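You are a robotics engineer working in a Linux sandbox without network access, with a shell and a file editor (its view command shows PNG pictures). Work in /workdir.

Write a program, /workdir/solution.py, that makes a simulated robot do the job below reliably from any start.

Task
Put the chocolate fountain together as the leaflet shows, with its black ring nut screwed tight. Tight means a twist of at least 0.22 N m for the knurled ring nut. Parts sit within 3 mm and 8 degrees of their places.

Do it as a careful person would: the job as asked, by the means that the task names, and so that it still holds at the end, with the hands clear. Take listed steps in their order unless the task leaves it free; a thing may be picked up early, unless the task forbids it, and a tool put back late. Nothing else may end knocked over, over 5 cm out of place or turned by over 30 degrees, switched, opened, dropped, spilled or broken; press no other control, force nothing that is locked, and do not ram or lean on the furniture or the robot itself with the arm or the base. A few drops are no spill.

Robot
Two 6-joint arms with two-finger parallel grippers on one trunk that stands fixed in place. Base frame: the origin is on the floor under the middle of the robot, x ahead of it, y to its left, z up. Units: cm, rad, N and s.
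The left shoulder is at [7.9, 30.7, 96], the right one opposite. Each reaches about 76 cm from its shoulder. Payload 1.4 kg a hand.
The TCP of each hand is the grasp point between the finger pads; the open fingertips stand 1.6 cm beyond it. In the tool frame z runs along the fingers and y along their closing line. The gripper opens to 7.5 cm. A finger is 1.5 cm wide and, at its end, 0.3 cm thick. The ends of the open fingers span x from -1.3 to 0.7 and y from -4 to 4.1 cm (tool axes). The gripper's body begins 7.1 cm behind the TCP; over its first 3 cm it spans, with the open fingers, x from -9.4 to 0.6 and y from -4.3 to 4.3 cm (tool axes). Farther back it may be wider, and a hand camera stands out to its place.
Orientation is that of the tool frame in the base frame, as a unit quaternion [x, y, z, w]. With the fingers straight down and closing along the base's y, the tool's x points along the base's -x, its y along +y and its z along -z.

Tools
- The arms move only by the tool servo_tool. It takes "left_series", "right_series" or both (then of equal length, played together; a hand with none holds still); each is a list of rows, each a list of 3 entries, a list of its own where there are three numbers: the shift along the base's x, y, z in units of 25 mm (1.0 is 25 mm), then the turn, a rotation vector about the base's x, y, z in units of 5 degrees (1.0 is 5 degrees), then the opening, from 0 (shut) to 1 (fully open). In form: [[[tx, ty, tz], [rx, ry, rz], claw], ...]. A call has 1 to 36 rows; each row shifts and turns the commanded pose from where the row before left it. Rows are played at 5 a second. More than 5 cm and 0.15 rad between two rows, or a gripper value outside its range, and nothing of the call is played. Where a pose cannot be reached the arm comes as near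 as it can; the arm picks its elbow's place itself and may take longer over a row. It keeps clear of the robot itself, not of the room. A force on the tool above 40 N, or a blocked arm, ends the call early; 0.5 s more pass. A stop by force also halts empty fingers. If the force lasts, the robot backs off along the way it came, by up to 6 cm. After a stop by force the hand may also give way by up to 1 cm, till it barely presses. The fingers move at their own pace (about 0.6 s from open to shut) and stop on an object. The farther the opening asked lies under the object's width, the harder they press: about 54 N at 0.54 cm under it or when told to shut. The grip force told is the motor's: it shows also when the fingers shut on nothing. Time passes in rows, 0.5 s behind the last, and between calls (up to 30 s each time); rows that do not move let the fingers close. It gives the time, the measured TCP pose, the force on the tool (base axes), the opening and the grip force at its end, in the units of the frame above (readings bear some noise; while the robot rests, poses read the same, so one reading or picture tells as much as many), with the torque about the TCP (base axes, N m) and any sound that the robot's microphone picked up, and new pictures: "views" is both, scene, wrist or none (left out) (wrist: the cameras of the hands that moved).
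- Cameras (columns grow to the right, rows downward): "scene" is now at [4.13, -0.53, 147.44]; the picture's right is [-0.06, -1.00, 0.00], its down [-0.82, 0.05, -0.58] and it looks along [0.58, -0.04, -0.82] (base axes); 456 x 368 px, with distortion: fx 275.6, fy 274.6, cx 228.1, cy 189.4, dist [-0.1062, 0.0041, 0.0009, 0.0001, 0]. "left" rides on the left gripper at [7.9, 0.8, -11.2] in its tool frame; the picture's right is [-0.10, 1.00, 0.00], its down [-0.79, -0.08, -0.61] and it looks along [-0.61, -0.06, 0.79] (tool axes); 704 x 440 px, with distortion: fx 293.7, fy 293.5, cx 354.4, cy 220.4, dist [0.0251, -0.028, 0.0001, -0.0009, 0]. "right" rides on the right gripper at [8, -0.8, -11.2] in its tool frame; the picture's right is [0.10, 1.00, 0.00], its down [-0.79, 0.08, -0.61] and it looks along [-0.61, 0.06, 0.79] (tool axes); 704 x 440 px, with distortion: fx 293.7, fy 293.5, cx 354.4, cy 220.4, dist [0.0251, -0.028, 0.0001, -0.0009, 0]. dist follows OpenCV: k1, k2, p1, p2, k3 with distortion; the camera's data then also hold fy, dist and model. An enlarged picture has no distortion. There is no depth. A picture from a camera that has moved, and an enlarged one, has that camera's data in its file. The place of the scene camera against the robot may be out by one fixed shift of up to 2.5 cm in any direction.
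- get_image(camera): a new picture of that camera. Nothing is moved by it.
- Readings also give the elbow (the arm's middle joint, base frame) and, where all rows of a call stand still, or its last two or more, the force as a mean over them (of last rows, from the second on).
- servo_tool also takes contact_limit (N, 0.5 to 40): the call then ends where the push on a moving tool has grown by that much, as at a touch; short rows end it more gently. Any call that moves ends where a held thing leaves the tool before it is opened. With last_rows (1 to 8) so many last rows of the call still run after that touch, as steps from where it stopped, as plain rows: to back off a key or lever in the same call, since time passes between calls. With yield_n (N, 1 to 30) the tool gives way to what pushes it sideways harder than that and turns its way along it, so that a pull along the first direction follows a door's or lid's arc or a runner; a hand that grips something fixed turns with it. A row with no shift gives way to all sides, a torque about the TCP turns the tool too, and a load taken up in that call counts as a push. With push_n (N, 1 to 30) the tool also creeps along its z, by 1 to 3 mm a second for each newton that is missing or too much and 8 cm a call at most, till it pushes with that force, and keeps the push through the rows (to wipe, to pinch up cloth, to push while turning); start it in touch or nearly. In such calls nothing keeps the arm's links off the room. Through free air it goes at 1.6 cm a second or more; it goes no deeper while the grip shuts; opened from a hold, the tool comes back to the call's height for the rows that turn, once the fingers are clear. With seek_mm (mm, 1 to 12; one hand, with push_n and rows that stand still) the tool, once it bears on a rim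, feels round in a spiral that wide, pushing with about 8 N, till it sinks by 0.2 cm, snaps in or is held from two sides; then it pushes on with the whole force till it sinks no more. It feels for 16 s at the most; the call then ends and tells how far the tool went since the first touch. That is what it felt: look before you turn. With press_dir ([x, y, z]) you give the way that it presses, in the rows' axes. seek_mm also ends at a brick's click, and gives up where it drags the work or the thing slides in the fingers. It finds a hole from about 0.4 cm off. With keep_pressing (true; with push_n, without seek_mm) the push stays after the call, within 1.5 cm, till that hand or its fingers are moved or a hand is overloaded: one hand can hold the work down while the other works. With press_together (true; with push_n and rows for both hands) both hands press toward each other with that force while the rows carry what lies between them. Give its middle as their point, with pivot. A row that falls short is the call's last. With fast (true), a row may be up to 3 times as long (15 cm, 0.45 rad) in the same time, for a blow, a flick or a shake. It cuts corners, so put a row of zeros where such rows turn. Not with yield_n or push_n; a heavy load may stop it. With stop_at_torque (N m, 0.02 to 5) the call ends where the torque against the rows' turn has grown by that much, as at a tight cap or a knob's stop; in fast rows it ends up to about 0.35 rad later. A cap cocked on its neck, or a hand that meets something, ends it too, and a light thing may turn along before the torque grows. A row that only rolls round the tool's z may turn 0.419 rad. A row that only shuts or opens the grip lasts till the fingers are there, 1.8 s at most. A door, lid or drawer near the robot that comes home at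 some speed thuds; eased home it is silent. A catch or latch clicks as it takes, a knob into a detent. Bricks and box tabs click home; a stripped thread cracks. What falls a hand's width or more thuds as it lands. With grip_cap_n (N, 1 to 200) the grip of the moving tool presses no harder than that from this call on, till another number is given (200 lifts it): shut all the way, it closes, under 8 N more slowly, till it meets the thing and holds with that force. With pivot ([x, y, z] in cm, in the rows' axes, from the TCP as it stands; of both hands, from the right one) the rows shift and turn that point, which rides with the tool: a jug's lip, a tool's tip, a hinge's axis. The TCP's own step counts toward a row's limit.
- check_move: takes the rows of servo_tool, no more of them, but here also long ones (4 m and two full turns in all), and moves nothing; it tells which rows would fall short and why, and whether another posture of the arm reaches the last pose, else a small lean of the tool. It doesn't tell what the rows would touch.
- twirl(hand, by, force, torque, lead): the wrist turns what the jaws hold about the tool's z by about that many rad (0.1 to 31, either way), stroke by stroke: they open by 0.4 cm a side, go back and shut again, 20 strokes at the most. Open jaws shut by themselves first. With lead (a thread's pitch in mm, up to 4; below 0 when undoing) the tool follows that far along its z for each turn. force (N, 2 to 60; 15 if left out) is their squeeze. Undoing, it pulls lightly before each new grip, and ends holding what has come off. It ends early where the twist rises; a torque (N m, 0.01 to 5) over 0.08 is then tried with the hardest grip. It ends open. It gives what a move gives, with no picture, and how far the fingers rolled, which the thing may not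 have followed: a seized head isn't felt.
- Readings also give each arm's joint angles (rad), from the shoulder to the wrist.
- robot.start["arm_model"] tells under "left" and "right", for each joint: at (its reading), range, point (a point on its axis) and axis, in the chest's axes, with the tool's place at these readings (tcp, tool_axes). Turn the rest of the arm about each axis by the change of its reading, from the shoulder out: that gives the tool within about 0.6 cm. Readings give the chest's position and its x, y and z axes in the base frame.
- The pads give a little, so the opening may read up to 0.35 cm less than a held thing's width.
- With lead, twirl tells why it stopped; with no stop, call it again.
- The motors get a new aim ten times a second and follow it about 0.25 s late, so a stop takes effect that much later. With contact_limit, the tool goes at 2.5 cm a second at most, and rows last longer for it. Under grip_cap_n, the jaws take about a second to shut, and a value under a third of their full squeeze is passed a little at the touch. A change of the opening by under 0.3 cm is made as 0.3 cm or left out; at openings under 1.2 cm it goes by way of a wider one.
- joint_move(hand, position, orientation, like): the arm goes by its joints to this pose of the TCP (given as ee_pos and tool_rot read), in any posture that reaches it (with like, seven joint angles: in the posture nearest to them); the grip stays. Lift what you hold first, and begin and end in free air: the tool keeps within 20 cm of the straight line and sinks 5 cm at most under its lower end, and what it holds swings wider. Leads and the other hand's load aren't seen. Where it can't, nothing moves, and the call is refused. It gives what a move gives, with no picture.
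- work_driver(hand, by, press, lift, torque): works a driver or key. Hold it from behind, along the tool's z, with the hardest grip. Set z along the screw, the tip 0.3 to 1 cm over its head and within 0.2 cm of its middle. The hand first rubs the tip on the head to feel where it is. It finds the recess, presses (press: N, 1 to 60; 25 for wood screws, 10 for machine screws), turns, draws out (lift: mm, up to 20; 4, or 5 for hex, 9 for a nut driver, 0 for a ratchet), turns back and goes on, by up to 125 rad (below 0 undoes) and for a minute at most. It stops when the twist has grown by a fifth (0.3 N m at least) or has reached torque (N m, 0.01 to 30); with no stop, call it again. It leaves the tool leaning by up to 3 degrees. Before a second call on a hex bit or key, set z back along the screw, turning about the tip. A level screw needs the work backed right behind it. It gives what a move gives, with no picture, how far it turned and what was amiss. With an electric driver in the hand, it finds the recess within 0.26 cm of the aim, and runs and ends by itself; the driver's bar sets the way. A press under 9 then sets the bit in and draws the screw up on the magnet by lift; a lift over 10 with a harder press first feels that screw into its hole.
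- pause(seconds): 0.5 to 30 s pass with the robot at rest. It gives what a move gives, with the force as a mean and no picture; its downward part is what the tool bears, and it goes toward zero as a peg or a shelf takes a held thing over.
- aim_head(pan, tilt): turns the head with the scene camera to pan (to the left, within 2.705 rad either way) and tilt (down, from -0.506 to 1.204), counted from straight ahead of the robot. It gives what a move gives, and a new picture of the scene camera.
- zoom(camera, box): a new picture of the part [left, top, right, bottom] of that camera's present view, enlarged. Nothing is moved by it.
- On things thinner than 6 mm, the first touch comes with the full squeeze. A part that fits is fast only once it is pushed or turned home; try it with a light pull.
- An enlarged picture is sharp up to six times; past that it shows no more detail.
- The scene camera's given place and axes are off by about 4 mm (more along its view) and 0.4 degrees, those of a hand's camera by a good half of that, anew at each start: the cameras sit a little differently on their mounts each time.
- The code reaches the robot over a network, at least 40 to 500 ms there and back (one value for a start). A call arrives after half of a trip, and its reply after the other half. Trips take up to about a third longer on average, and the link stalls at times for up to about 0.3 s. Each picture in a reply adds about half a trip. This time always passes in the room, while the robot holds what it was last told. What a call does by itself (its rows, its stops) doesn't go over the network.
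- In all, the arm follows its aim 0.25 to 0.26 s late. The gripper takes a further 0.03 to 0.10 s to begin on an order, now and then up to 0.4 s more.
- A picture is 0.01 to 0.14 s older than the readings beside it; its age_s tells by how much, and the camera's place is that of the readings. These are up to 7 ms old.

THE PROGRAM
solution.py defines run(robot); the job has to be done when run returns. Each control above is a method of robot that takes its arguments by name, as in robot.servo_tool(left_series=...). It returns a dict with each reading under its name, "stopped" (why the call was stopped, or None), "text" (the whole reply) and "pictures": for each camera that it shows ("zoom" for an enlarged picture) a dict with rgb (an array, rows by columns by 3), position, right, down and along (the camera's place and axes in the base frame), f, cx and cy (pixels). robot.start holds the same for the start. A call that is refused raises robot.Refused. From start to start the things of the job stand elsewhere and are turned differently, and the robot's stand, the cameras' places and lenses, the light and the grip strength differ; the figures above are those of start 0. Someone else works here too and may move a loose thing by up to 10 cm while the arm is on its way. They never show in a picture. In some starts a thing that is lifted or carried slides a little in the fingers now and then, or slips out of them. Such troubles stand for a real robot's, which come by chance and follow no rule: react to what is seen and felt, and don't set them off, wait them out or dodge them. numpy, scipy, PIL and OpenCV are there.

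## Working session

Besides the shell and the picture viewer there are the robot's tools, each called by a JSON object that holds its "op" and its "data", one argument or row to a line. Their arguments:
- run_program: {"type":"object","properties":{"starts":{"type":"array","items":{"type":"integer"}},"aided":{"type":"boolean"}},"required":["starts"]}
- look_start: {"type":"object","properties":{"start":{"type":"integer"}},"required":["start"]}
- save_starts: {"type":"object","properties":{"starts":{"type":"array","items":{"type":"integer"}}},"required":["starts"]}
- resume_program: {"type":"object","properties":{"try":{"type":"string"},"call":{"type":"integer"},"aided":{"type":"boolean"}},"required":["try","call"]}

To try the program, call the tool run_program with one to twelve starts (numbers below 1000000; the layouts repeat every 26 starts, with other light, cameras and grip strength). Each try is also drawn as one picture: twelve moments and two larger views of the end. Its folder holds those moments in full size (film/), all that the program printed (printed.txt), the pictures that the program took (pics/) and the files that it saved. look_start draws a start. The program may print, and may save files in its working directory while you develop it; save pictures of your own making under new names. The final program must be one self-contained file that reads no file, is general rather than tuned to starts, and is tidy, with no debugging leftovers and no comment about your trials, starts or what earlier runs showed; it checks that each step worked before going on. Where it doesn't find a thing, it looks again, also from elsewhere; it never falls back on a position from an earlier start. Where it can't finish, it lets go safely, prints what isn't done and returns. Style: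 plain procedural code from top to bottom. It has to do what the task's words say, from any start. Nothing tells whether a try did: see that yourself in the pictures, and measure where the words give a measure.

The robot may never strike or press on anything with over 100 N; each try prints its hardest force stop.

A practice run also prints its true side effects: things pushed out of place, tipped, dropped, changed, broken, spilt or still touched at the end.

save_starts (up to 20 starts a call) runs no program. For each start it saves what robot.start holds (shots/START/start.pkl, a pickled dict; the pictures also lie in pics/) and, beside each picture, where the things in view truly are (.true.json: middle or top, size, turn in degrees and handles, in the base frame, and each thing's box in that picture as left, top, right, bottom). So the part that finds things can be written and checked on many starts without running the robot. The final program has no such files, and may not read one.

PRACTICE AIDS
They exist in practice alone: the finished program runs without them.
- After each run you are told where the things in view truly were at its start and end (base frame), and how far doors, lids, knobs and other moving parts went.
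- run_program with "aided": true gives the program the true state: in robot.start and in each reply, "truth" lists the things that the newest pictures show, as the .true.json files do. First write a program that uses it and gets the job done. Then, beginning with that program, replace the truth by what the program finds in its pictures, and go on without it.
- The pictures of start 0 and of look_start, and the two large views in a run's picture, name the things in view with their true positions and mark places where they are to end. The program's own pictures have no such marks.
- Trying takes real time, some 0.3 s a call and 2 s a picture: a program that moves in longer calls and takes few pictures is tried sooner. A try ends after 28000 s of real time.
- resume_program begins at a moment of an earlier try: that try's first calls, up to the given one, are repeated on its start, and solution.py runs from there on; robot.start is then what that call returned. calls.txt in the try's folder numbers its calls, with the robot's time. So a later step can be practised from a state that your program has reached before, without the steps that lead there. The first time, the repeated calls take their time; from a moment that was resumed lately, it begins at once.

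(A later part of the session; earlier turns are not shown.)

View /workdir/tmp/m.png

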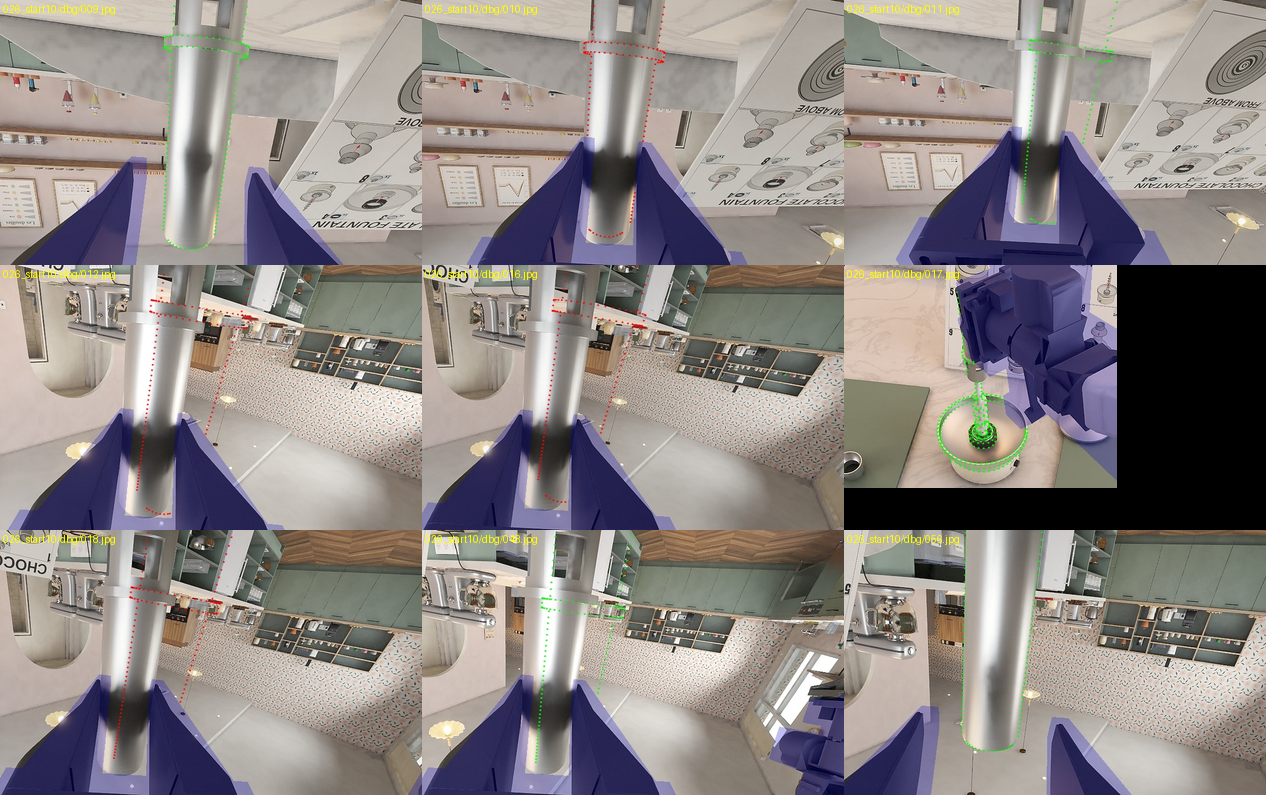

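```bash
cd /workdir; wc -l src/*; cat ed.py; cat src/a_head.py src/b_arm.py
```

```text
  138 src/a_head.py
   68 src/b_arm.py
  212 src/c_vision.py
  222 src/d_state.py
  165 src/e_motion.py
  183 src/f_find.py
  117 src/g_plan.py
  452 src/h_steps.py
  105 src/z_dev.py
 1662 total
def sub(f,a,b):
    s=open(f).read(); assert s.count(a)==1,(f,a,s.count(a)); open(f,"w").write(s.replace(a,b))
def swap(f,first,nxt,new):
    s=open(f).read(); a=s.index(first); b=s.index(nxt,a+1) if nxt else len(s); open(f,"w").write(s[:a]+new+s[b:])
A="src/a_head.py"; B="src/b_arm.py"; V="src/c_vision.py"; D="src/d_state.py"; M="src/e_motion.py"; F="src/f_find.py"; G="src/g_plan.py"; H="src/h_steps.py"; Z="src/z_dev.py"
"""Put the chocolate fountain together: basin, ring nut, auger, column, three tiers, crown.

Every part is a solid of revolution whose edges are fitted to the pictures. The frame of the scene
camera serves as the world. What the hand cameras see of known parts tells how far each arm truly
lies from its readings. Lengths are in cm, angles in rad; a pose is a pair (position, rotation matrix).
"""
from types import SimpleNamespace

import cv2
import numpy as np
from scipy.spatial.transform import Rotation

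UP = np.array([0.0, 0.0, 1.0])
HANDS = ("left", "right")
SIDE = {"left": 1, "right": -1}


def tier(radius):
    dome = [(radius + (2.15 - radius) * share, 0.59 + 1.89 * share, 0) for share in (1 / 3, 2 / 3)]
    return [(radius - 0.3, 0, 0), (radius, 0, 1), (radius - 0.04, 0.4, 1), *dome, (2.15, 2.29, 1), (2.15, 4.2, 1),
            (1.785, 4.2, 1), (1.785, 1.15, 0), (2.15, 0.9, 0), (2.15, 1.8, 0)]


# Half cross-sections as corners (radius, height, shows as an edge), counter-clockwise.
PROFILE = {name: np.array(corners, float) for name, corners in {
    "base": [(0, 0, 0), (7.4, 0, 0), (7.4, 5, 1), (6, 6, 1), (6, 6.2, 1), (2.24, 6.2, 0), (2.24, 8.25, 0),
             (2.09, 8.6, 1), (1.92, 8.6, 1), (1.78, 8.42, 1), (1.78, 6.2, 0), (0, 6.2, 0)],
    "basin": [(2.29, 0, 0), (4.5, 0, 0), (8.78, 1.87, 1), (8.9, 3.4, 1), (8.58, 3.4, 1), (8.49, 2.1, 1),
              (4.5, 0.39, 0), (2.29, 0.39, 1)],
    "nut": [(2.27, 0.19, 1), (2.48, 0, 0), (2.8, 0, 1), (2.8, 1.6, 1), (2.27, 1.6, 1)],
    "auger": [(0, 0, 0), (0.92, 0, 1), (0.92, 1.94, 1), (0.5, 2.3, 0), (0.5, 15.55, 0), (0.35, 15.7, 1), (0, 15.7, 0)],
    "column": [(1.43, 0, 0), (1.75, 0.35, 0), (1.75, 4.6, 0), (2.15, 4.6, 1), (2.15, 5.02, 1), (1.75, 5.02, 0),
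               (1.75, 15.8, 0), (1.44, 16.2, 1)],
    "large tier": tier(6.19),
    "medium tier": tier(5.0),
    "small tier": tier(3.91),
    "crown": [(1.78, 0.15, 1), (2.15, 0, 1), (2.15, 1.5, 1), (2.65, 2.0, 0), (2.8, 3.2, 1), (2.59, 3.2, 1),
              (1.78, 1.5, 1)],
}.items()}
HEIGHT = {name: corners[:, 1].max() for name, corners in PROFILE.items()}
RADIUS = {name: corners[:, 0].max() for name, corners in PROFILE.items()} | {"auger": 1.3}
LOBES, LOBE_DEPTH = 12, 0.021
FLIGHT = dict(pitch=2.233, start=2.5, taper=11.7, end=14.0, thick=0.215)


class Trouble(Exception):
    """A step cannot be done."""


# ---------------------------------------------------------------- geometry

def unit(v):
    v = np.asarray(v, float)
    return v / (np.linalg.norm(v, axis=-1, keepdims=True) + 1e-12)


def turn(vector):
    return cv2.Rodrigues(np.array(vector, float))[0]


def turn_vector(matrix):
    return Rotation.from_matrix(matrix).as_rotvec()


def swing(a, b):
    """The least rotation that takes the direction a to b."""
    axis = np.cross(a, b)
    return turn(unit(axis) * np.arctan2(np.linalg.norm(axis), np.dot(a, b)))


def angle(a, b):
    return np.arccos(np.clip(np.dot(a, b), -1, 1))


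def compose(a, b):
    return a[0] + a[1] @ b[0], a[1] @ b[1]


def invert(pose):
    return -pose[0] @ pose[1], pose[1].T


def outward(pose, points):
    return points @ pose[1].T + pose[0]


def inward(pose, points):
    return (points - pose[0]) @ pose[1]


def nudge(pose, twist):
    """Shift and turn a pose in its own axes."""
    return compose(pose, (twist[:3], turn(twist[3:])))


def twist_to(a, b):
    """The nudge that takes the pose a to b."""
    return np.r_[inward(a, b[0]), turn_vector(a[1].T @ b[1])]


def shifted(pose, shift):
    return pose[0] + shift, pose[1]


def on_axis(pose, height):
    return pose[0] + height * pose[1][:, 2]


def facing(pose, heading):
    """The pose with the same place and axis whose y points, as nearly as it can, to the left of the heading."""
    z = pose[1][:, 2]
    x = unit(np.cross(ring(heading + np.pi / 2), z))
    return pose[0], np.column_stack([x, np.cross(z, x), z])


def stands(pose):
    return pose[1][2, 2] > 0.85


def way_up(pose):
    """The way in which a part is lifted: along its axis if it stands."""
    return pose[1][:, 2] if stands(pose) else UP


def raised(pose, height):
    return shifted(pose, height * way_up(pose))


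def doubt(across, along, lean, spin, height=0.0):
    """Covariance of a part's nudge, where it leans about a point at that height."""
    lever = np.eye(6)
    lever[0, 4], lever[1, 3] = -height, height
    return lever @ np.diag(np.square([across, across, along, lean, lean, spin])) @ lever.T


def ring(angles):
    return np.stack([np.cos(angles), np.sin(angles), 0 * angles], -1)



# ---------------------------------------------------------------- the arms

UPPER_ARM, FOREARM, WRIST, HAND, TCP_OFFSET = 26.4, 25.22, 7.4, 16.64, 4.39
WRIST_LIMITS = np.array([1.536, 1.536, 2.059])
PAD = np.array([-0.1, 0.0, 0.6])


def shoulder(hand):
    return np.array([6.0, 30.0 * SIDE[hand], 96.0])


def arm_chain(hand, q):
    """The places of the joints and the pose of the tool. q: bearing, shoulder, elbow, wrist pitch, yaw and roll."""
    out, across = ring(q[0]), ring(q[0] + np.pi / 2)
    pitch = q[1] + q[2] + 0.2404 + q[3]
    slopes = np.array([np.pi / 2, q[1], q[1] + q[2], pitch, pitch + np.pi / 2])[:, None]
    ways = np.sin(slopes) * out + np.cos(slopes) * UP
    places = shoulder(hand) + np.cumsum(ways[:4] * [[2], [UPPER_ARM], [FOREARM], [WRIST]], 0)
    z = np.cos(q[4]) * ways[3] + np.sin(q[4]) * across
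    x = turn(q[5] * z) @ ways[4]
    return places, (places[3] + HAND * z + TCP_OFFSET * x, np.column_stack([x, np.cross(z, x), z]))


def arm_joints(hand, tool):
    """Joint angles for a tool pose, and how much farther the arm could stretch."""
    x, z = tool[1][:, 0], tool[1][:, 2]
    wrist = tool[0] - HAND * z - TCP_OFFSET * x - shoulder(hand)
    bearing = np.arctan2(wrist[1], wrist[0])
    out, across = ring(bearing), ring(bearing + np.pi / 2)
    pitch = np.arctan2(z @ out, z[2]) % (2 * np.pi)
    r, h = wrist @ out - 2 - WRIST * np.sin(pitch), wrist[2] - WRIST * np.cos(pitch)
    elbow = np.arccos(np.clip((r * r + h * h - UPPER_ARM ** 2 - FOREARM ** 2) / (2 * UPPER_ARM * FOREARM), -1, 1))
    lift = np.arctan2(r, h) - np.arctan2(FOREARM * np.sin(elbow), UPPER_ARM + FOREARM * np.cos(elbow))
    level = np.cos(pitch) * out - np.sin(pitch) * UP
    q = np.array([bearing, lift, elbow, pitch - lift - elbow - 0.2404, np.arcsin(np.clip(z @ across, -1, 1)),
                  np.arctan2(x @ np.cross(z, level), x @ level)])
    return q, UPPER_ARM + FOREARM - np.hypot(r, h)


def tool_axes(heading, tilt):
    """Fingers that lean from straight down toward the heading, closing on a level line."""
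    return turn(heading * UP) @ turn([0, -tilt, 0]) @ np.diag([-1.0, 1, -1])


def heading_of(axes):
    return np.arctan2(-axes[0, 1], axes[1, 1])


def box(xs, ys, zs):
    return np.array([[[(x, y, z) for x in xs] for y in ys] for z in zs], float)


def hand_blocks(width):
    """The hand as eight-cornered blocks in the tool's frame: fingers, their rack, palm, wrist, motor and camera."""
    y = width / 2
    finger = np.array([[[(0, y, 1.6), (0.7, y, 1.6)], [(0, y + 0.3, 1.6), (0.7, y + 0.3, 1.6)]],
                       [[(-5.2, y, -6), (0.6, y, -7)], [(-2.5, y + 2.5, -7), (0.6, y + 2.5, -7)]]])
    return np.array([finger, finger * (1, -1, 1), box((-5.2, 0.6), (-4.6, 4.6), (-7.5, -6.3)),
                     box((-9.4, 0.6), (-4.6, 4.6), (-11, -7.1)), box((-7.6, -1.2), (-3.2, 3.2), (-20, -11)),
                     box((-15, -4.4), (-3.2, 3.2), (-20, -13.3)), box((0.6, 6.5), (-1.5, 1.5), (-13.2, -10.5)),
                     box((6.4, 9.6), (-2.4, 2.4), (-13.6, -10.2))])


def hand_points(width):
    share = np.linspace([1, 0], [0, 1], 5)
    return np.einsum("ai,bj,ck,nijkd->nabcd", share, share[::2], share, hand_blocks(width)).reshape(-1, 3)
```

```bash
cd /workdir; cat src/c_vision.py src/d_state.py
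```

```text
# ---------------------------------------------------------------- edges of the parts

def face_normals(profile):
    step = np.roll(profile, -1, 0) - profile
    return unit(np.c_[step[:, 1], -step[:, 0]])


def hidden(name, points, eye):
    """Which points the part hides from the eye (all in the part's frame)."""
    profile = PROFILE[name][:, :2]
    normal, side, ray = face_normals(profile), np.roll(profile, -1, 0) - profile, eye - points
    nr, nz, level = normal[:, :1], normal[:, 1:], (normal * profile).sum(1)[:, None]
    u, w = level - nz * points[:, 2], -nz * ray[:, 2]
    a = nr ** 2 * (ray[:, :2] ** 2).sum(1) - w * w + 1e-12
    b = nr ** 2 * (points[:, :2] * ray[:, :2]).sum(1) - u * w
    c = nr ** 2 * (points[:, :2] ** 2).sum(1) - u * u
    root = np.sqrt(np.maximum(b * b - a * c, 0))
    t = np.stack([(-b - root) / a, (-b + root) / a])
    r = np.hypot(points[:, 0] + t * ray[:, 0], points[:, 1] + t * ray[:, 1])
    z = points[:, 2] + t * ray[:, 2]
    share = ((r - profile[:, :1]) * side[:, :1] + (z - profile[:, 1:]) * side[:, 1:]) / (side ** 2).sum(1)[:, None]
    return ((t > 1e-4) & (t < 1) & (share >= 0) & (share <= 1) & (np.abs(nr * r + nz * z - level) < 2e-3)).any((0, 1))


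def flight_radius(z):
    return np.interp(z, [FLIGHT["taper"], FLIGHT["end"]], [RADIUS["auger"], 0.5]) * (z > FLIGHT["start"] - 0.2)


def behind_flight(points, eye):
    """Which points the auger's screw flight hides."""
    q = points + np.linspace(0.25, 4.5, 18)[:, None, None] * unit(eye - points)
    phase = (q[..., 2] - FLIGHT["start"]) / FLIGHT["pitch"] - np.unwrap(np.arctan2(q[..., 1], q[..., 0]), axis=0) / (2 * np.pi)
    inside = np.hypot(q[..., 0], q[..., 1]) < flight_radius(q[..., 2])
    return ((np.diff(np.floor(phase), axis=0) != 0) & inside[1:]).any(0)


def edges(name, eye, step):
    """Points and tangents on the edges that the eye sees, in the part's frame."""
    profile = PROFILE[name]
    normal = face_normals(profile)
    reach, bearing = np.hypot(eye[0], eye[1]), np.arctan2(eye[1], eye[0])
    found = []
    for i, (r, z, sharp) in enumerate(profile):
        if sharp:
            e = ring(np.linspace(0, 2 * np.pi, int(np.clip(2 * np.pi * r / step, 12, 150)), endpoint=False))
            m = unit(normal[i] + normal[i - 1])
            found.append((r * e + z * UP, np.cross(UP, e), m[0] * e + m[1] * UP))
        dr, dz = profile[(i + 1) % len(profile), :2] - (r, z)
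        nr, nz = normal[i]
        count = int(min(np.hypot(dr, dz) / step, 80))
        if nr > 0.05 and count and name != "nut" and abs(nr * r + nz * (z - eye[2])) < nr * reach:
            s = (np.arange(count)[:, None] + 0.5) / count
            for e in ring(bearing + np.array([-1, 1]) * np.arccos((nr * r + nz * (z - eye[2])) / (nr * reach))):
                found.append(((r + s * dr) * e + (z + s * dz) * UP, 0 * s + unit(dr * e + dz * UP), 0 * s + nr * e + nz * UP))
    if name == "auger":
        z = np.arange(FLIGHT["start"], 13.2, max(step, 0.2) / 3.5)
        e = ring(2 * np.pi * (z - FLIGHT["start"]) / FLIGHT["pitch"])
        rim = flight_radius(z)[:, None] * e + z[:, None] * UP
        tangent = unit(np.gradient(rim, axis=0))
        for face in (-1, 1):
            seen = (((eye - rim) * e).sum(1) > 0) | (face * (eye - rim)[:, 2] > 0)
            found.append(((rim + face * FLIGHT["thick"] / 2 * UP)[seen], tangent[seen], e[seen]))
    points, tangents, normals = (np.concatenate(column) for column in zip(*found))
    seen = ~hidden(name, points + 0.02 * normals, eye)
    if name == "auger":
        seen &= ~behind_flight(points, eye)
    points, tangents = points[seen], tangents[seen]
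    if name == "nut":
        phase = LOBES * np.arctan2(points[:, 1:2], points[:, :1])
        radial = points * (1, 1, 0)
        points = points + LOBE_DEPTH * np.cos(phase) * radial
        tangents = unit(tangents - LOBE_DEPTH * LOBES * np.sin(phase) * unit(radial))
    return points, tangents


# ---------------------------------------------------------------- finding a part in a picture

def make_view(picture):
    axes = Rotation.from_matrix(np.column_stack([picture["right"], picture["down"], picture["along"]])).as_matrix()
    image = cv2.GaussianBlur(16 * np.sqrt(picture["rgb"].astype(np.float32) + 8), (0, 0), 0.8)
    return dict(pose=(np.array(picture["position"], float), axes), image=image, mask=np.zeros(image.shape[:2], np.uint8),
                rgb=picture["rgb"],  #dbg
                focal=np.array([picture["f"], picture.get("fy", picture["f"])]), flow={},
                centre=np.array([picture["cx"], picture["cy"]]), dist=np.array(picture.get("dist", np.zeros(5))))


def project(view, points, pose=None):
    local = inward(pose or view["pose"], points)
    depth = np.maximum(local[..., 2], 0.5)
    x, y = local[..., 0] / depth, local[..., 1] / depth
    k1, k2, p1, p2 = view["dist"][:4]
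    if k1:
        r2 = np.minimum(x * x + y * y, 2.2)
        gain = 1 + k1 * r2 + k2 * r2 * r2
        x, y = x * gain + 2 * p1 * x * y + p2 * (r2 + 2 * x * x), y * gain + p1 * (r2 + 2 * y * y) + 2 * p2 * x * y
    return np.stack([x, y], -1) * view["focal"] + view["centre"]


def visible_edges(name, pose, view, others, spacing):
    """Edge points that show past the others (posed in the part's frame): their places, pixels and normals."""
    eye = inward(pose, view["pose"][0])
    points, tangents = edges(name, eye, spacing * np.linalg.norm(eye - HEIGHT[name] / 2 * UP) / view["focal"][0])
    world = outward(pose, points)
    pixels = project(view, world)
    seen = (pixels > 3).all(1) & (pixels < np.array(view["mask"].shape[::-1]) - 4).all(1)
    seen &= inward(view["pose"], world)[:, 2] > 3
    seen[seen] = view["mask"][pixels[seen, 1].astype(int), pixels[seen, 0].astype(int)] == 0
    for other, where in others.items():
        seen[seen] = ~hidden(other, inward(where, points[seen]), inward(where, eye))
    along = unit(project(view, world[seen] + 0.01 * tangents[seen] @ pose[1].T) - pixels[seen])
    return points[seen], pixels[seen], np.c_[-along[:, 1], along[:, 0]]


def edge_flow(view, shrink):
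    """Edge directions as doubled angles, so that they add up whichever side is the brighter."""
    if shrink not in view["flow"]:
        gx, gy = cv2.Sobel(view["image"], -1, 1, 0) / 8, cv2.Sobel(view["image"], -1, 0, 1) / 8
        flow = np.dstack([(gx * gx - gy * gy).mean(2), 2 * (gx * gy).mean(2)]) / ((gx * gx + gy * gy).mean(2) + 9)[..., None]
        flow[view["mask"] > 0] = 0
        view["flow"][shrink] = cv2.GaussianBlur(flow, (0, 0), 0.6 * shrink)[::shrink, ::shrink]
    return view["flow"][shrink]


def slide(name, pose, view, others, reach, shrink):
    """The best shift of the part across the picture, up to reach, and its score."""
    points, pixels, normals = visible_edges(name, pose, view, others, 3 + 1.5 * shrink)
    if len(points) < 12:
        return -1.0, pose
    depth = inward(view["pose"], outward(pose, points.mean(0)))[2]
    pad = int(min(np.ceil(reach * view["focal"][0] / depth / shrink), 150))
    cells = np.round(pixels / shrink).astype(int)
    low, high = cells.min(0), cells.max(0) + 1
    stencil = np.zeros((high[1] - low[1], high[0] - low[0], 2), np.float32)
    np.add.at(stencil, (cells[:, 1] - low[1], cells[:, 0] - low[0]),
              np.c_[normals[:, 0] ** 2 - normals[:, 1] ** 2, 2 * normals[:, 0] * normals[:, 1]])
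    flow = cv2.copyMakeBorder(edge_flow(view, shrink), pad, pad + 2, pad, pad + 2, cv2.BORDER_CONSTANT)
    score = cv2.matchTemplate(flow[low[1]:high[1] + 2 * pad, low[0]:high[0] + 2 * pad], stencil, cv2.TM_CCORR)
    best = np.array(np.unravel_index(score.argmax(), score.shape))[::-1] - pad
    return score.max() / (len(points) + 10), shifted(pose, view["pose"][1][:, :2] @ (best * shrink * depth / view["focal"]))


def cross_edges(view, pixels, normals, reach):
    """Offsets and strengths of the picture's edges along each normal."""
    steps = np.arange(-reach - 1.5, reach + 1.6, 0.5)
    lines = pixels[:, None] + steps[:, None] * normals[:, None]
    along = np.c_[-normals[:, 1], normals[:, 0]][:, None]
    colour = sum(cv2.remap(view["image"], (lines + k * along).astype(np.float32), None, cv2.INTER_CUBIC,
                           borderMode=cv2.BORDER_REPLICATE) for k in (-4, -2, 0, 2, 4)) / 5
    slope = np.linalg.norm(colour[:, 2:] - colour[:, :-2], axis=2) / np.sqrt(3)
    a, b, c = slope[:, :-2], slope[:, 1:-1], slope[:, 2:]
    peak = (b > a) & (b >= c)
    return steps[2:-2] + 0.25 * peak * (a - c) / np.minimum(a - 2 * b + c, -1e-6), peak * b * b / (b * b + 4)


def refine(name, pose, view, others, guess, spread, reaches=(6, 4, 3, 2, 2)):
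    """Draw the part's edges onto those of the picture, held lightly to a guess with the covariance spread."""
    prior = np.linalg.inv(spread)
    for reach in reaches:
        points, pixels, normals = visible_edges(name, pose, view, others, 5)
        if len(points) < 12:
            return dict(pose=guess, score=0.0, count=0)
        offset, strength = cross_edges(view, pixels, normals, reach + 1)
        pull = np.stack([((project(view, outward(pose, points + 0.01 * e)) - pixels) * normals).sum(1) / 0.01
                         for e in np.eye(3)], 1)
        jacobian = np.c_[pull, np.cross(points, pull)]
        twist, back, rows = np.zeros(6), twist_to(pose, guess), np.arange(len(points))
        for width in np.geomspace(reach / 2, reach / 4, 5):
            weight = strength / (1 + ((offset - (jacobian @ twist)[:, None]) / width) ** 2) ** 2
            chosen = weight.argmax(1)
            weight, target = weight[rows, chosen], offset[rows, chosen]
            weighted = jacobian.T * weight / (2 * width) ** 2
            twist = np.linalg.solve(weighted @ jacobian + prior, weighted @ target + prior @ back)
        pose = nudge(pose, twist)
    error = np.linalg.inv(weighted @ jacobian + np.diag([1e-2] * 3 + [1.0] * 3))
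    return dict(pose=pose, score=weight.sum() / (len(points) + 10), count=len(points), middle=points.mean(0),
                size=np.linalg.norm(pixels.std(0)), error=error, rest=error @ weighted @ (target - jacobian @ twist))


def ladder(limit, step):
    count = int(np.ceil(limit / step - 0.5))
    return np.arange(-count, count + 1) * step


def locate(name, pose, view, others, spread):
    """Search for a part round a guessed pose, as far as the covariance spread suggests."""
    middle = on_axis(pose, HEIGHT[name] / 2)
    distance = np.linalg.norm(middle - view["pose"][0])
    sight = (middle - view["pose"][0]) / distance
    lever = pose[1] @ np.c_[np.eye(3), np.cross(np.eye(3), HEIGHT[name] / 2 * UP).T]
    wander = lever @ spread @ lever.T
    depth = 2.5 * np.sqrt(sight @ wander @ sight)
    reach = 0.1 + 2.5 * np.sqrt(np.trace(wander) - sight @ wander @ sight)
    lean, spin = 2.5 * np.sqrt(max(spread[3, 3], spread[4, 4])), 2.5 * np.sqrt(spread[5, 5])
    size = max(RADIUS[name], HEIGHT[name] / 2) * view["focal"][0] / distance
    shrink = int(np.clip(size * min(max(lean, 0.5 * depth / distance), 0.2) / 4, 2, 8))
    grain = shrink / size
    spins = {"auger": ladder(min(spin, 2.8), 0.7), "nut": ladder(min(spin, 0.2), 0.17)}.get(name, [0.0])
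    tilts = [(x, y, 0) for x in ladder(lean, 3 * grain) for y in ladder(lean, 3 * grain) if np.hypot(x, y) < lean + 1.5 * grain]
    trials = []
    for rotation in [pose[1] @ turn(tilt) @ turn(roll * UP) for tilt in tilts for roll in spins]:
        for far in ladder(depth, 2 * grain * distance):
            trial = middle + far * sight - HEIGHT[name] / 2 * rotation[:, 2], rotation
            trials.append(slide(name, trial, view, others, reach, shrink))
    trials.sort(key=lambda trial: -trial[0])
    starts = [pose] + [trial for _, trial in trials[:4]]
    if name == "column":
        starts += [shifted(starts[1], (rise - inward(pose, starts[1][0])[2]) * pose[1][:, 2])
                   for rise in ladder(0.3 + 2.5 * np.sqrt(spread[2, 2]), 0.3)]
    best = max((refine(name, start, view, others, pose, 4 * spread) for start in starts),
               key=lambda match: (match["score"] - 0.1) * (match["count"] + 10))
    return refine(name, best["pose"], view, others, pose, 4 * spread, (4, 3, 2, 2))


# ---------------------------------------------------------------- what is known of arms and parts

# One Kalman filter holds six joint offsets and a shift for each arm, and a nudge for each part.
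SLOT = {hand: slice(9 * i, 9 * i + 9) for i, hand in enumerate(HANDS)}
SLOT |= {name: slice(18 + 6 * i, 24 + 6 * i) for i, name in enumerate(PROFILE)}
ARM_ERROR = np.array([0.03] * 6 + [0.5] * 3)
ARM_DRIFT = np.array([0.004] * 6 + [0.07] * 3)


def new_job(robot):
    size = SLOT["crown"].stop
    job = SimpleNamespace(robot=robot, x=np.zeros(size), cov=np.zeros((size, size)), anchor={}, parent={},
                          read={}, joints={}, width={}, claw={hand: 1.0 for hand in HANDS}, lens={}, table=None,
                          calibrated=set(), spots=[], taken=None, fumbled=None)
    take_readings(job, robot.start)
    job.seen_at = dict(job.joints)
    for camera, picture in robot.start["pictures"].items():
        view = make_view(picture)
        mount = compose(invert(job.read[camera]), view["pose"]) if camera in HANDS else view["pose"]
        job.lens[camera] = view | dict(pose=mount)
    doubt_world(job, 1.4)
    return job


def doubt_world(job, amount):
    """Allow for the scene camera being off by about so much, which shifts all that it sees alike."""
    shift = np.zeros((len(job.x), 3))
    for hand in HANDS:
        shift[SLOT[hand]][6:] = np.eye(3)
    for name in job.anchor:
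        if job.parent[name] is None:
            shift[SLOT[name]][:3] = job.anchor[name][1].T
    job.cov += amount ** 2 * shift @ shift.T


def take_readings(job, reply):
    job.reply = reply
    for hand in HANDS:
        job.read[hand] = np.array(reply[hand + "_ee_pos"]), Rotation.from_quat(reply[hand + "_tool_rot"]).as_matrix()
        job.joints[hand], job.width[hand] = arm_joints(hand, job.read[hand])[0], reply[hand + "_grip_width"]


def put(job, name, parent, pose, spread):
    """Start afresh with a part: its pose on its parent (a hand, the base or None) and the covariance of that."""
    job.anchor[name], job.parent[name] = pose, parent
    job.x[SLOT[name]] = job.cov[SLOT[name]] = job.cov[:, SLOT[name]] = 0
    job.cov[SLOT[name], SLOT[name]] = spread


def forget(job, name):
    del job.anchor[name], job.parent[name]


def loosen(job, name, across, along, lean, spin=0.0, height=0.0):
    """Allow for a part having moved by about so much."""
    job.cov[SLOT[name], SLOT[name]] += doubt(across, along, lean, spin, height)


def local_pose(job, name, x=None):
    return nudge(job.anchor[name], (job.x if x is None else x)[SLOT[name]])


def pose_of(job, name, x=None):
    """The true pose of a tool or a part."""
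    x = job.x if x is None else x
    if name in HANDS:
        return shifted(arm_chain(name, job.joints[name] + x[SLOT[name]][:6])[1], x[SLOT[name]][6:])
    if job.parent[name] is None:
        return local_pose(job, name, x)
    return compose(pose_of(job, job.parent[name], x), local_pose(job, name, x))


def eye_of(job, camera, x=None):
    mount = job.lens[camera]["pose"]
    return compose(pose_of(job, camera, x), mount) if camera in HANDS else mount


def read_joints(job, hand, tool):
    """The joint readings at which the tool truly has this pose, and their slack (rad, or tenths of the cm left to reach)."""
    error = job.x[SLOT[hand]]
    q, spare = arm_joints(hand, shifted(tool, -error[6:]))
    q -= error[:6]
    wrist = (WRIST_LIMITS - np.abs(q[3:])).min() * np.cos(q[4])
    return q, min(spare / 10, (q[2] - 0.2) / 2, 2.7 - q[2], q[1] + 1.0, wrist)


def held_by(job, hand):
    return next((name for name, parent in job.parent.items() if parent == hand), None)


def assembly(job):
    """The base and what sits on it, from the top down."""
    return [name for name in PROFILE if name == "base" or job.parent.get(name) == "base"][::-1]


def sensitivity(job, camera, name):
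    """How the part's pose before the camera changes with the filter's state."""
    def relative(x):
        return compose(invert(eye_of(job, camera, x)), pose_of(job, name, x))

    jacobian, now = np.zeros((6, len(job.x))), relative(job.x)
    for key in {camera, name, job.parent[name]} & set(SLOT):
        for i in range(SLOT[key].start, SLOT[key].stop):
            jacobian[:, i] = twist_to(now, relative(job.x + 1e-4 * (np.arange(len(job.x)) == i))) / 1e-4
    return jacobian


def spread_of(job, camera, name):
    jacobian = sensitivity(job, camera, name)
    return jacobian @ job.cov @ jacobian.T + doubt(0.02, 0.02, 0.003, 0.003)


def sighting(match, eye, name):
    """The pose before the camera that a match gives, and its covariance with the errors that all its edges share."""
    sight = match["middle"] - inward(match["pose"], eye[0])
    error = match["error"] + doubt(0.015, 0.015, 0.004, 0.02, match["middle"][2])
    error[:3, :3] += np.outer(sight, sight) * (0.002 ** 2 + (0.25 / match["size"]) ** 2)
    if name == "auger":
        screw = np.r_[0, 0, FLIGHT["pitch"] / (2 * np.pi), 0, 0, 1]
        error += np.outer(screw, screw) * 0.2 ** 2
    if name == "column" and inward(match["pose"], eye[0])[2] < HEIGHT[name] + 2:
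        error[2, 2] += 0.3 ** 2  # without its dark mouth, little tells how high it stands
    return compose(invert(eye), nudge(match["pose"], match["rest"])), error


def absorb(job, camera, name, seen, error):
    """Update the filter with a sighting, unless it lies too far from what is known."""
    before = job.x.copy()
    for _ in range(3):
        jacobian = sensitivity(job, camera, name)
        surprise = twist_to(pose_of(job, name), compose(eye_of(job, camera), seen)) + jacobian @ (job.x - before)
        weight = np.linalg.inv(jacobian @ job.cov @ jacobian.T + error)
        gain = job.cov @ jacobian.T @ weight
        job.x = before + gain @ surprise
    job.odd = np.sqrt(surprise @ weight @ surprise)  #dbg
    if surprise @ weight @ surprise > 6 ** 2:
        job.x = before
        return False
    job.cov -= gain @ jacobian @ job.cov
    job.cov = (job.cov + job.cov.T) / 2
    return True


# ---------------------------------------------------------------- looking

def outline(name, pose):
    """Points round the rims of a part."""
    circle = ring(np.linspace(0, 2 * np.pi, 16, endpoint=False))
    corners = [(RADIUS[name], 2), (RADIUS[name], 12), (1, 0), (0.5, HEIGHT[name])] if name == "auger" else PROFILE[name]
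    return outward(pose, np.concatenate([corner[0] * circle + corner[1] * UP for corner in corners]))


def mask_arms(job, camera, view):
    cube = box((-1, 1), (-1, 1), (-1, 1)).reshape(-1, 3)
    for hand in HANDS:
        tool, blocks = pose_of(job, hand), hand_blocks(job.width[hand]).reshape(-1, 8, 3)
        shapes = [outward(tool, block[:, None] + 0.25 * cube) for block in blocks[:3 if camera == hand else None]]
        if camera != hand:
            error = job.x[SLOT[hand]]
            places = arm_chain(hand, job.joints[hand] + error[:6])[0] + error[6:]
            shapes += [places[i:i + 2, None] + 3.2 * cube for i in range(3)]
        for points in (shape.reshape(-1, 3) for shape in shapes):
            if inward(view["pose"], points)[:, 2].min() > (0 if camera == hand else 2):
                pixels = np.clip(project(view | dict(dist=np.zeros(5)) if camera == hand else view, points), -2e4, 2e4)
                cv2.fillConvexPoly(view["mask"], cv2.convexHull(pixels.astype(np.int32)), 1)


def enlarge(job, camera, corner, size):
    """An enlarged view of a part of the picture, with the arms masked out."""
    reply = job.robot.zoom(camera=camera, box=[int(round(v)) for v in np.r_[corner, corner + size]])
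    view = make_view(reply["pictures"]["zoom"]) | dict(pose=eye_of(job, camera))
    mask_arms(job, camera, view)
    return view


def snapshot(job, camera, points):
    """An enlarged view of these points; None if they lie outside the picture."""
    lens, eye = job.lens[camera], eye_of(job, camera)
    full = np.array(lens["mask"].shape[::-1])
    pixels = project(lens, points[inward(eye, points)[:, 2] > 2], eye)
    if not ((pixels > 0) & (pixels < full)).all(1).any():
        return None
    low, high = np.maximum(pixels.min(0), 0), np.minimum(pixels.max(0), full)
    size = full * np.clip(((high - low) / full).max(), 1 / 6 if camera == "scene" else 0.4, 1)
    return enlarge(job, camera, np.clip((low + high - size) / 2, 0, full - size), size)


def neighbours(job, name, eye):
    """The parts that may stand between the eye and this one, posed in its frame."""
    def cone(part):
        ray = on_axis(pose_of(job, part), HEIGHT[part] / 2) - eye
        return unit(ray), np.arctan2(np.hypot(RADIUS[part], HEIGHT[part] / 2), 0.8 * np.linalg.norm(ray))

    back, (sight, width) = invert(pose_of(job, name)), cone(name)
    return {other: compose(back, pose_of(job, other)) for other in job.anchor
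            if other != name and angle(sight, cone(other)[0]) < width + cone(other)[1]}


def look(job, camera, names, framed=None, least=0.3):
    """Take a picture of the framed parts and learn from it where the named ones are. Gives those that were found."""
    for hand in HANDS:
        # The farther an arm is from where it was last seen, the less its known errors hold.
        moved = np.linalg.norm(job.joints[hand] - job.seen_at[hand])
        job.cov[SLOT[hand], SLOT[hand]] += np.diag(ARM_DRIFT ** 2) * min(moved, 1.5)
    job.seen_at = dict(job.joints)
    points = []
    for name in framed or names:
        margin = 0.5 + 2 * np.sqrt(np.diag(spread_of(job, camera, name))[:3].max())
        points += [outline(name, pose_of(job, name)) + margin * way for way in np.r_[np.eye(3), -np.eye(3)]]
    view = snapshot(job, camera, np.concatenate(points))
    found = []
    for name in names if view else []:
        view["pose"] = eye_of(job, camera)
        others = neighbours(job, name, view["pose"][0])
        match = locate(name, pose_of(job, name), view, others, spread_of(job, camera, name))
        job.odd, job.was = 0, pose_of(job, name)  #dbg
        if match["score"] > least and absorb(job, camera, name, *sighting(match, view["pose"], name)):
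            found.append(name)
        note_match(job, camera, name, view, match, others, name in found)  #dbg
    return found
```

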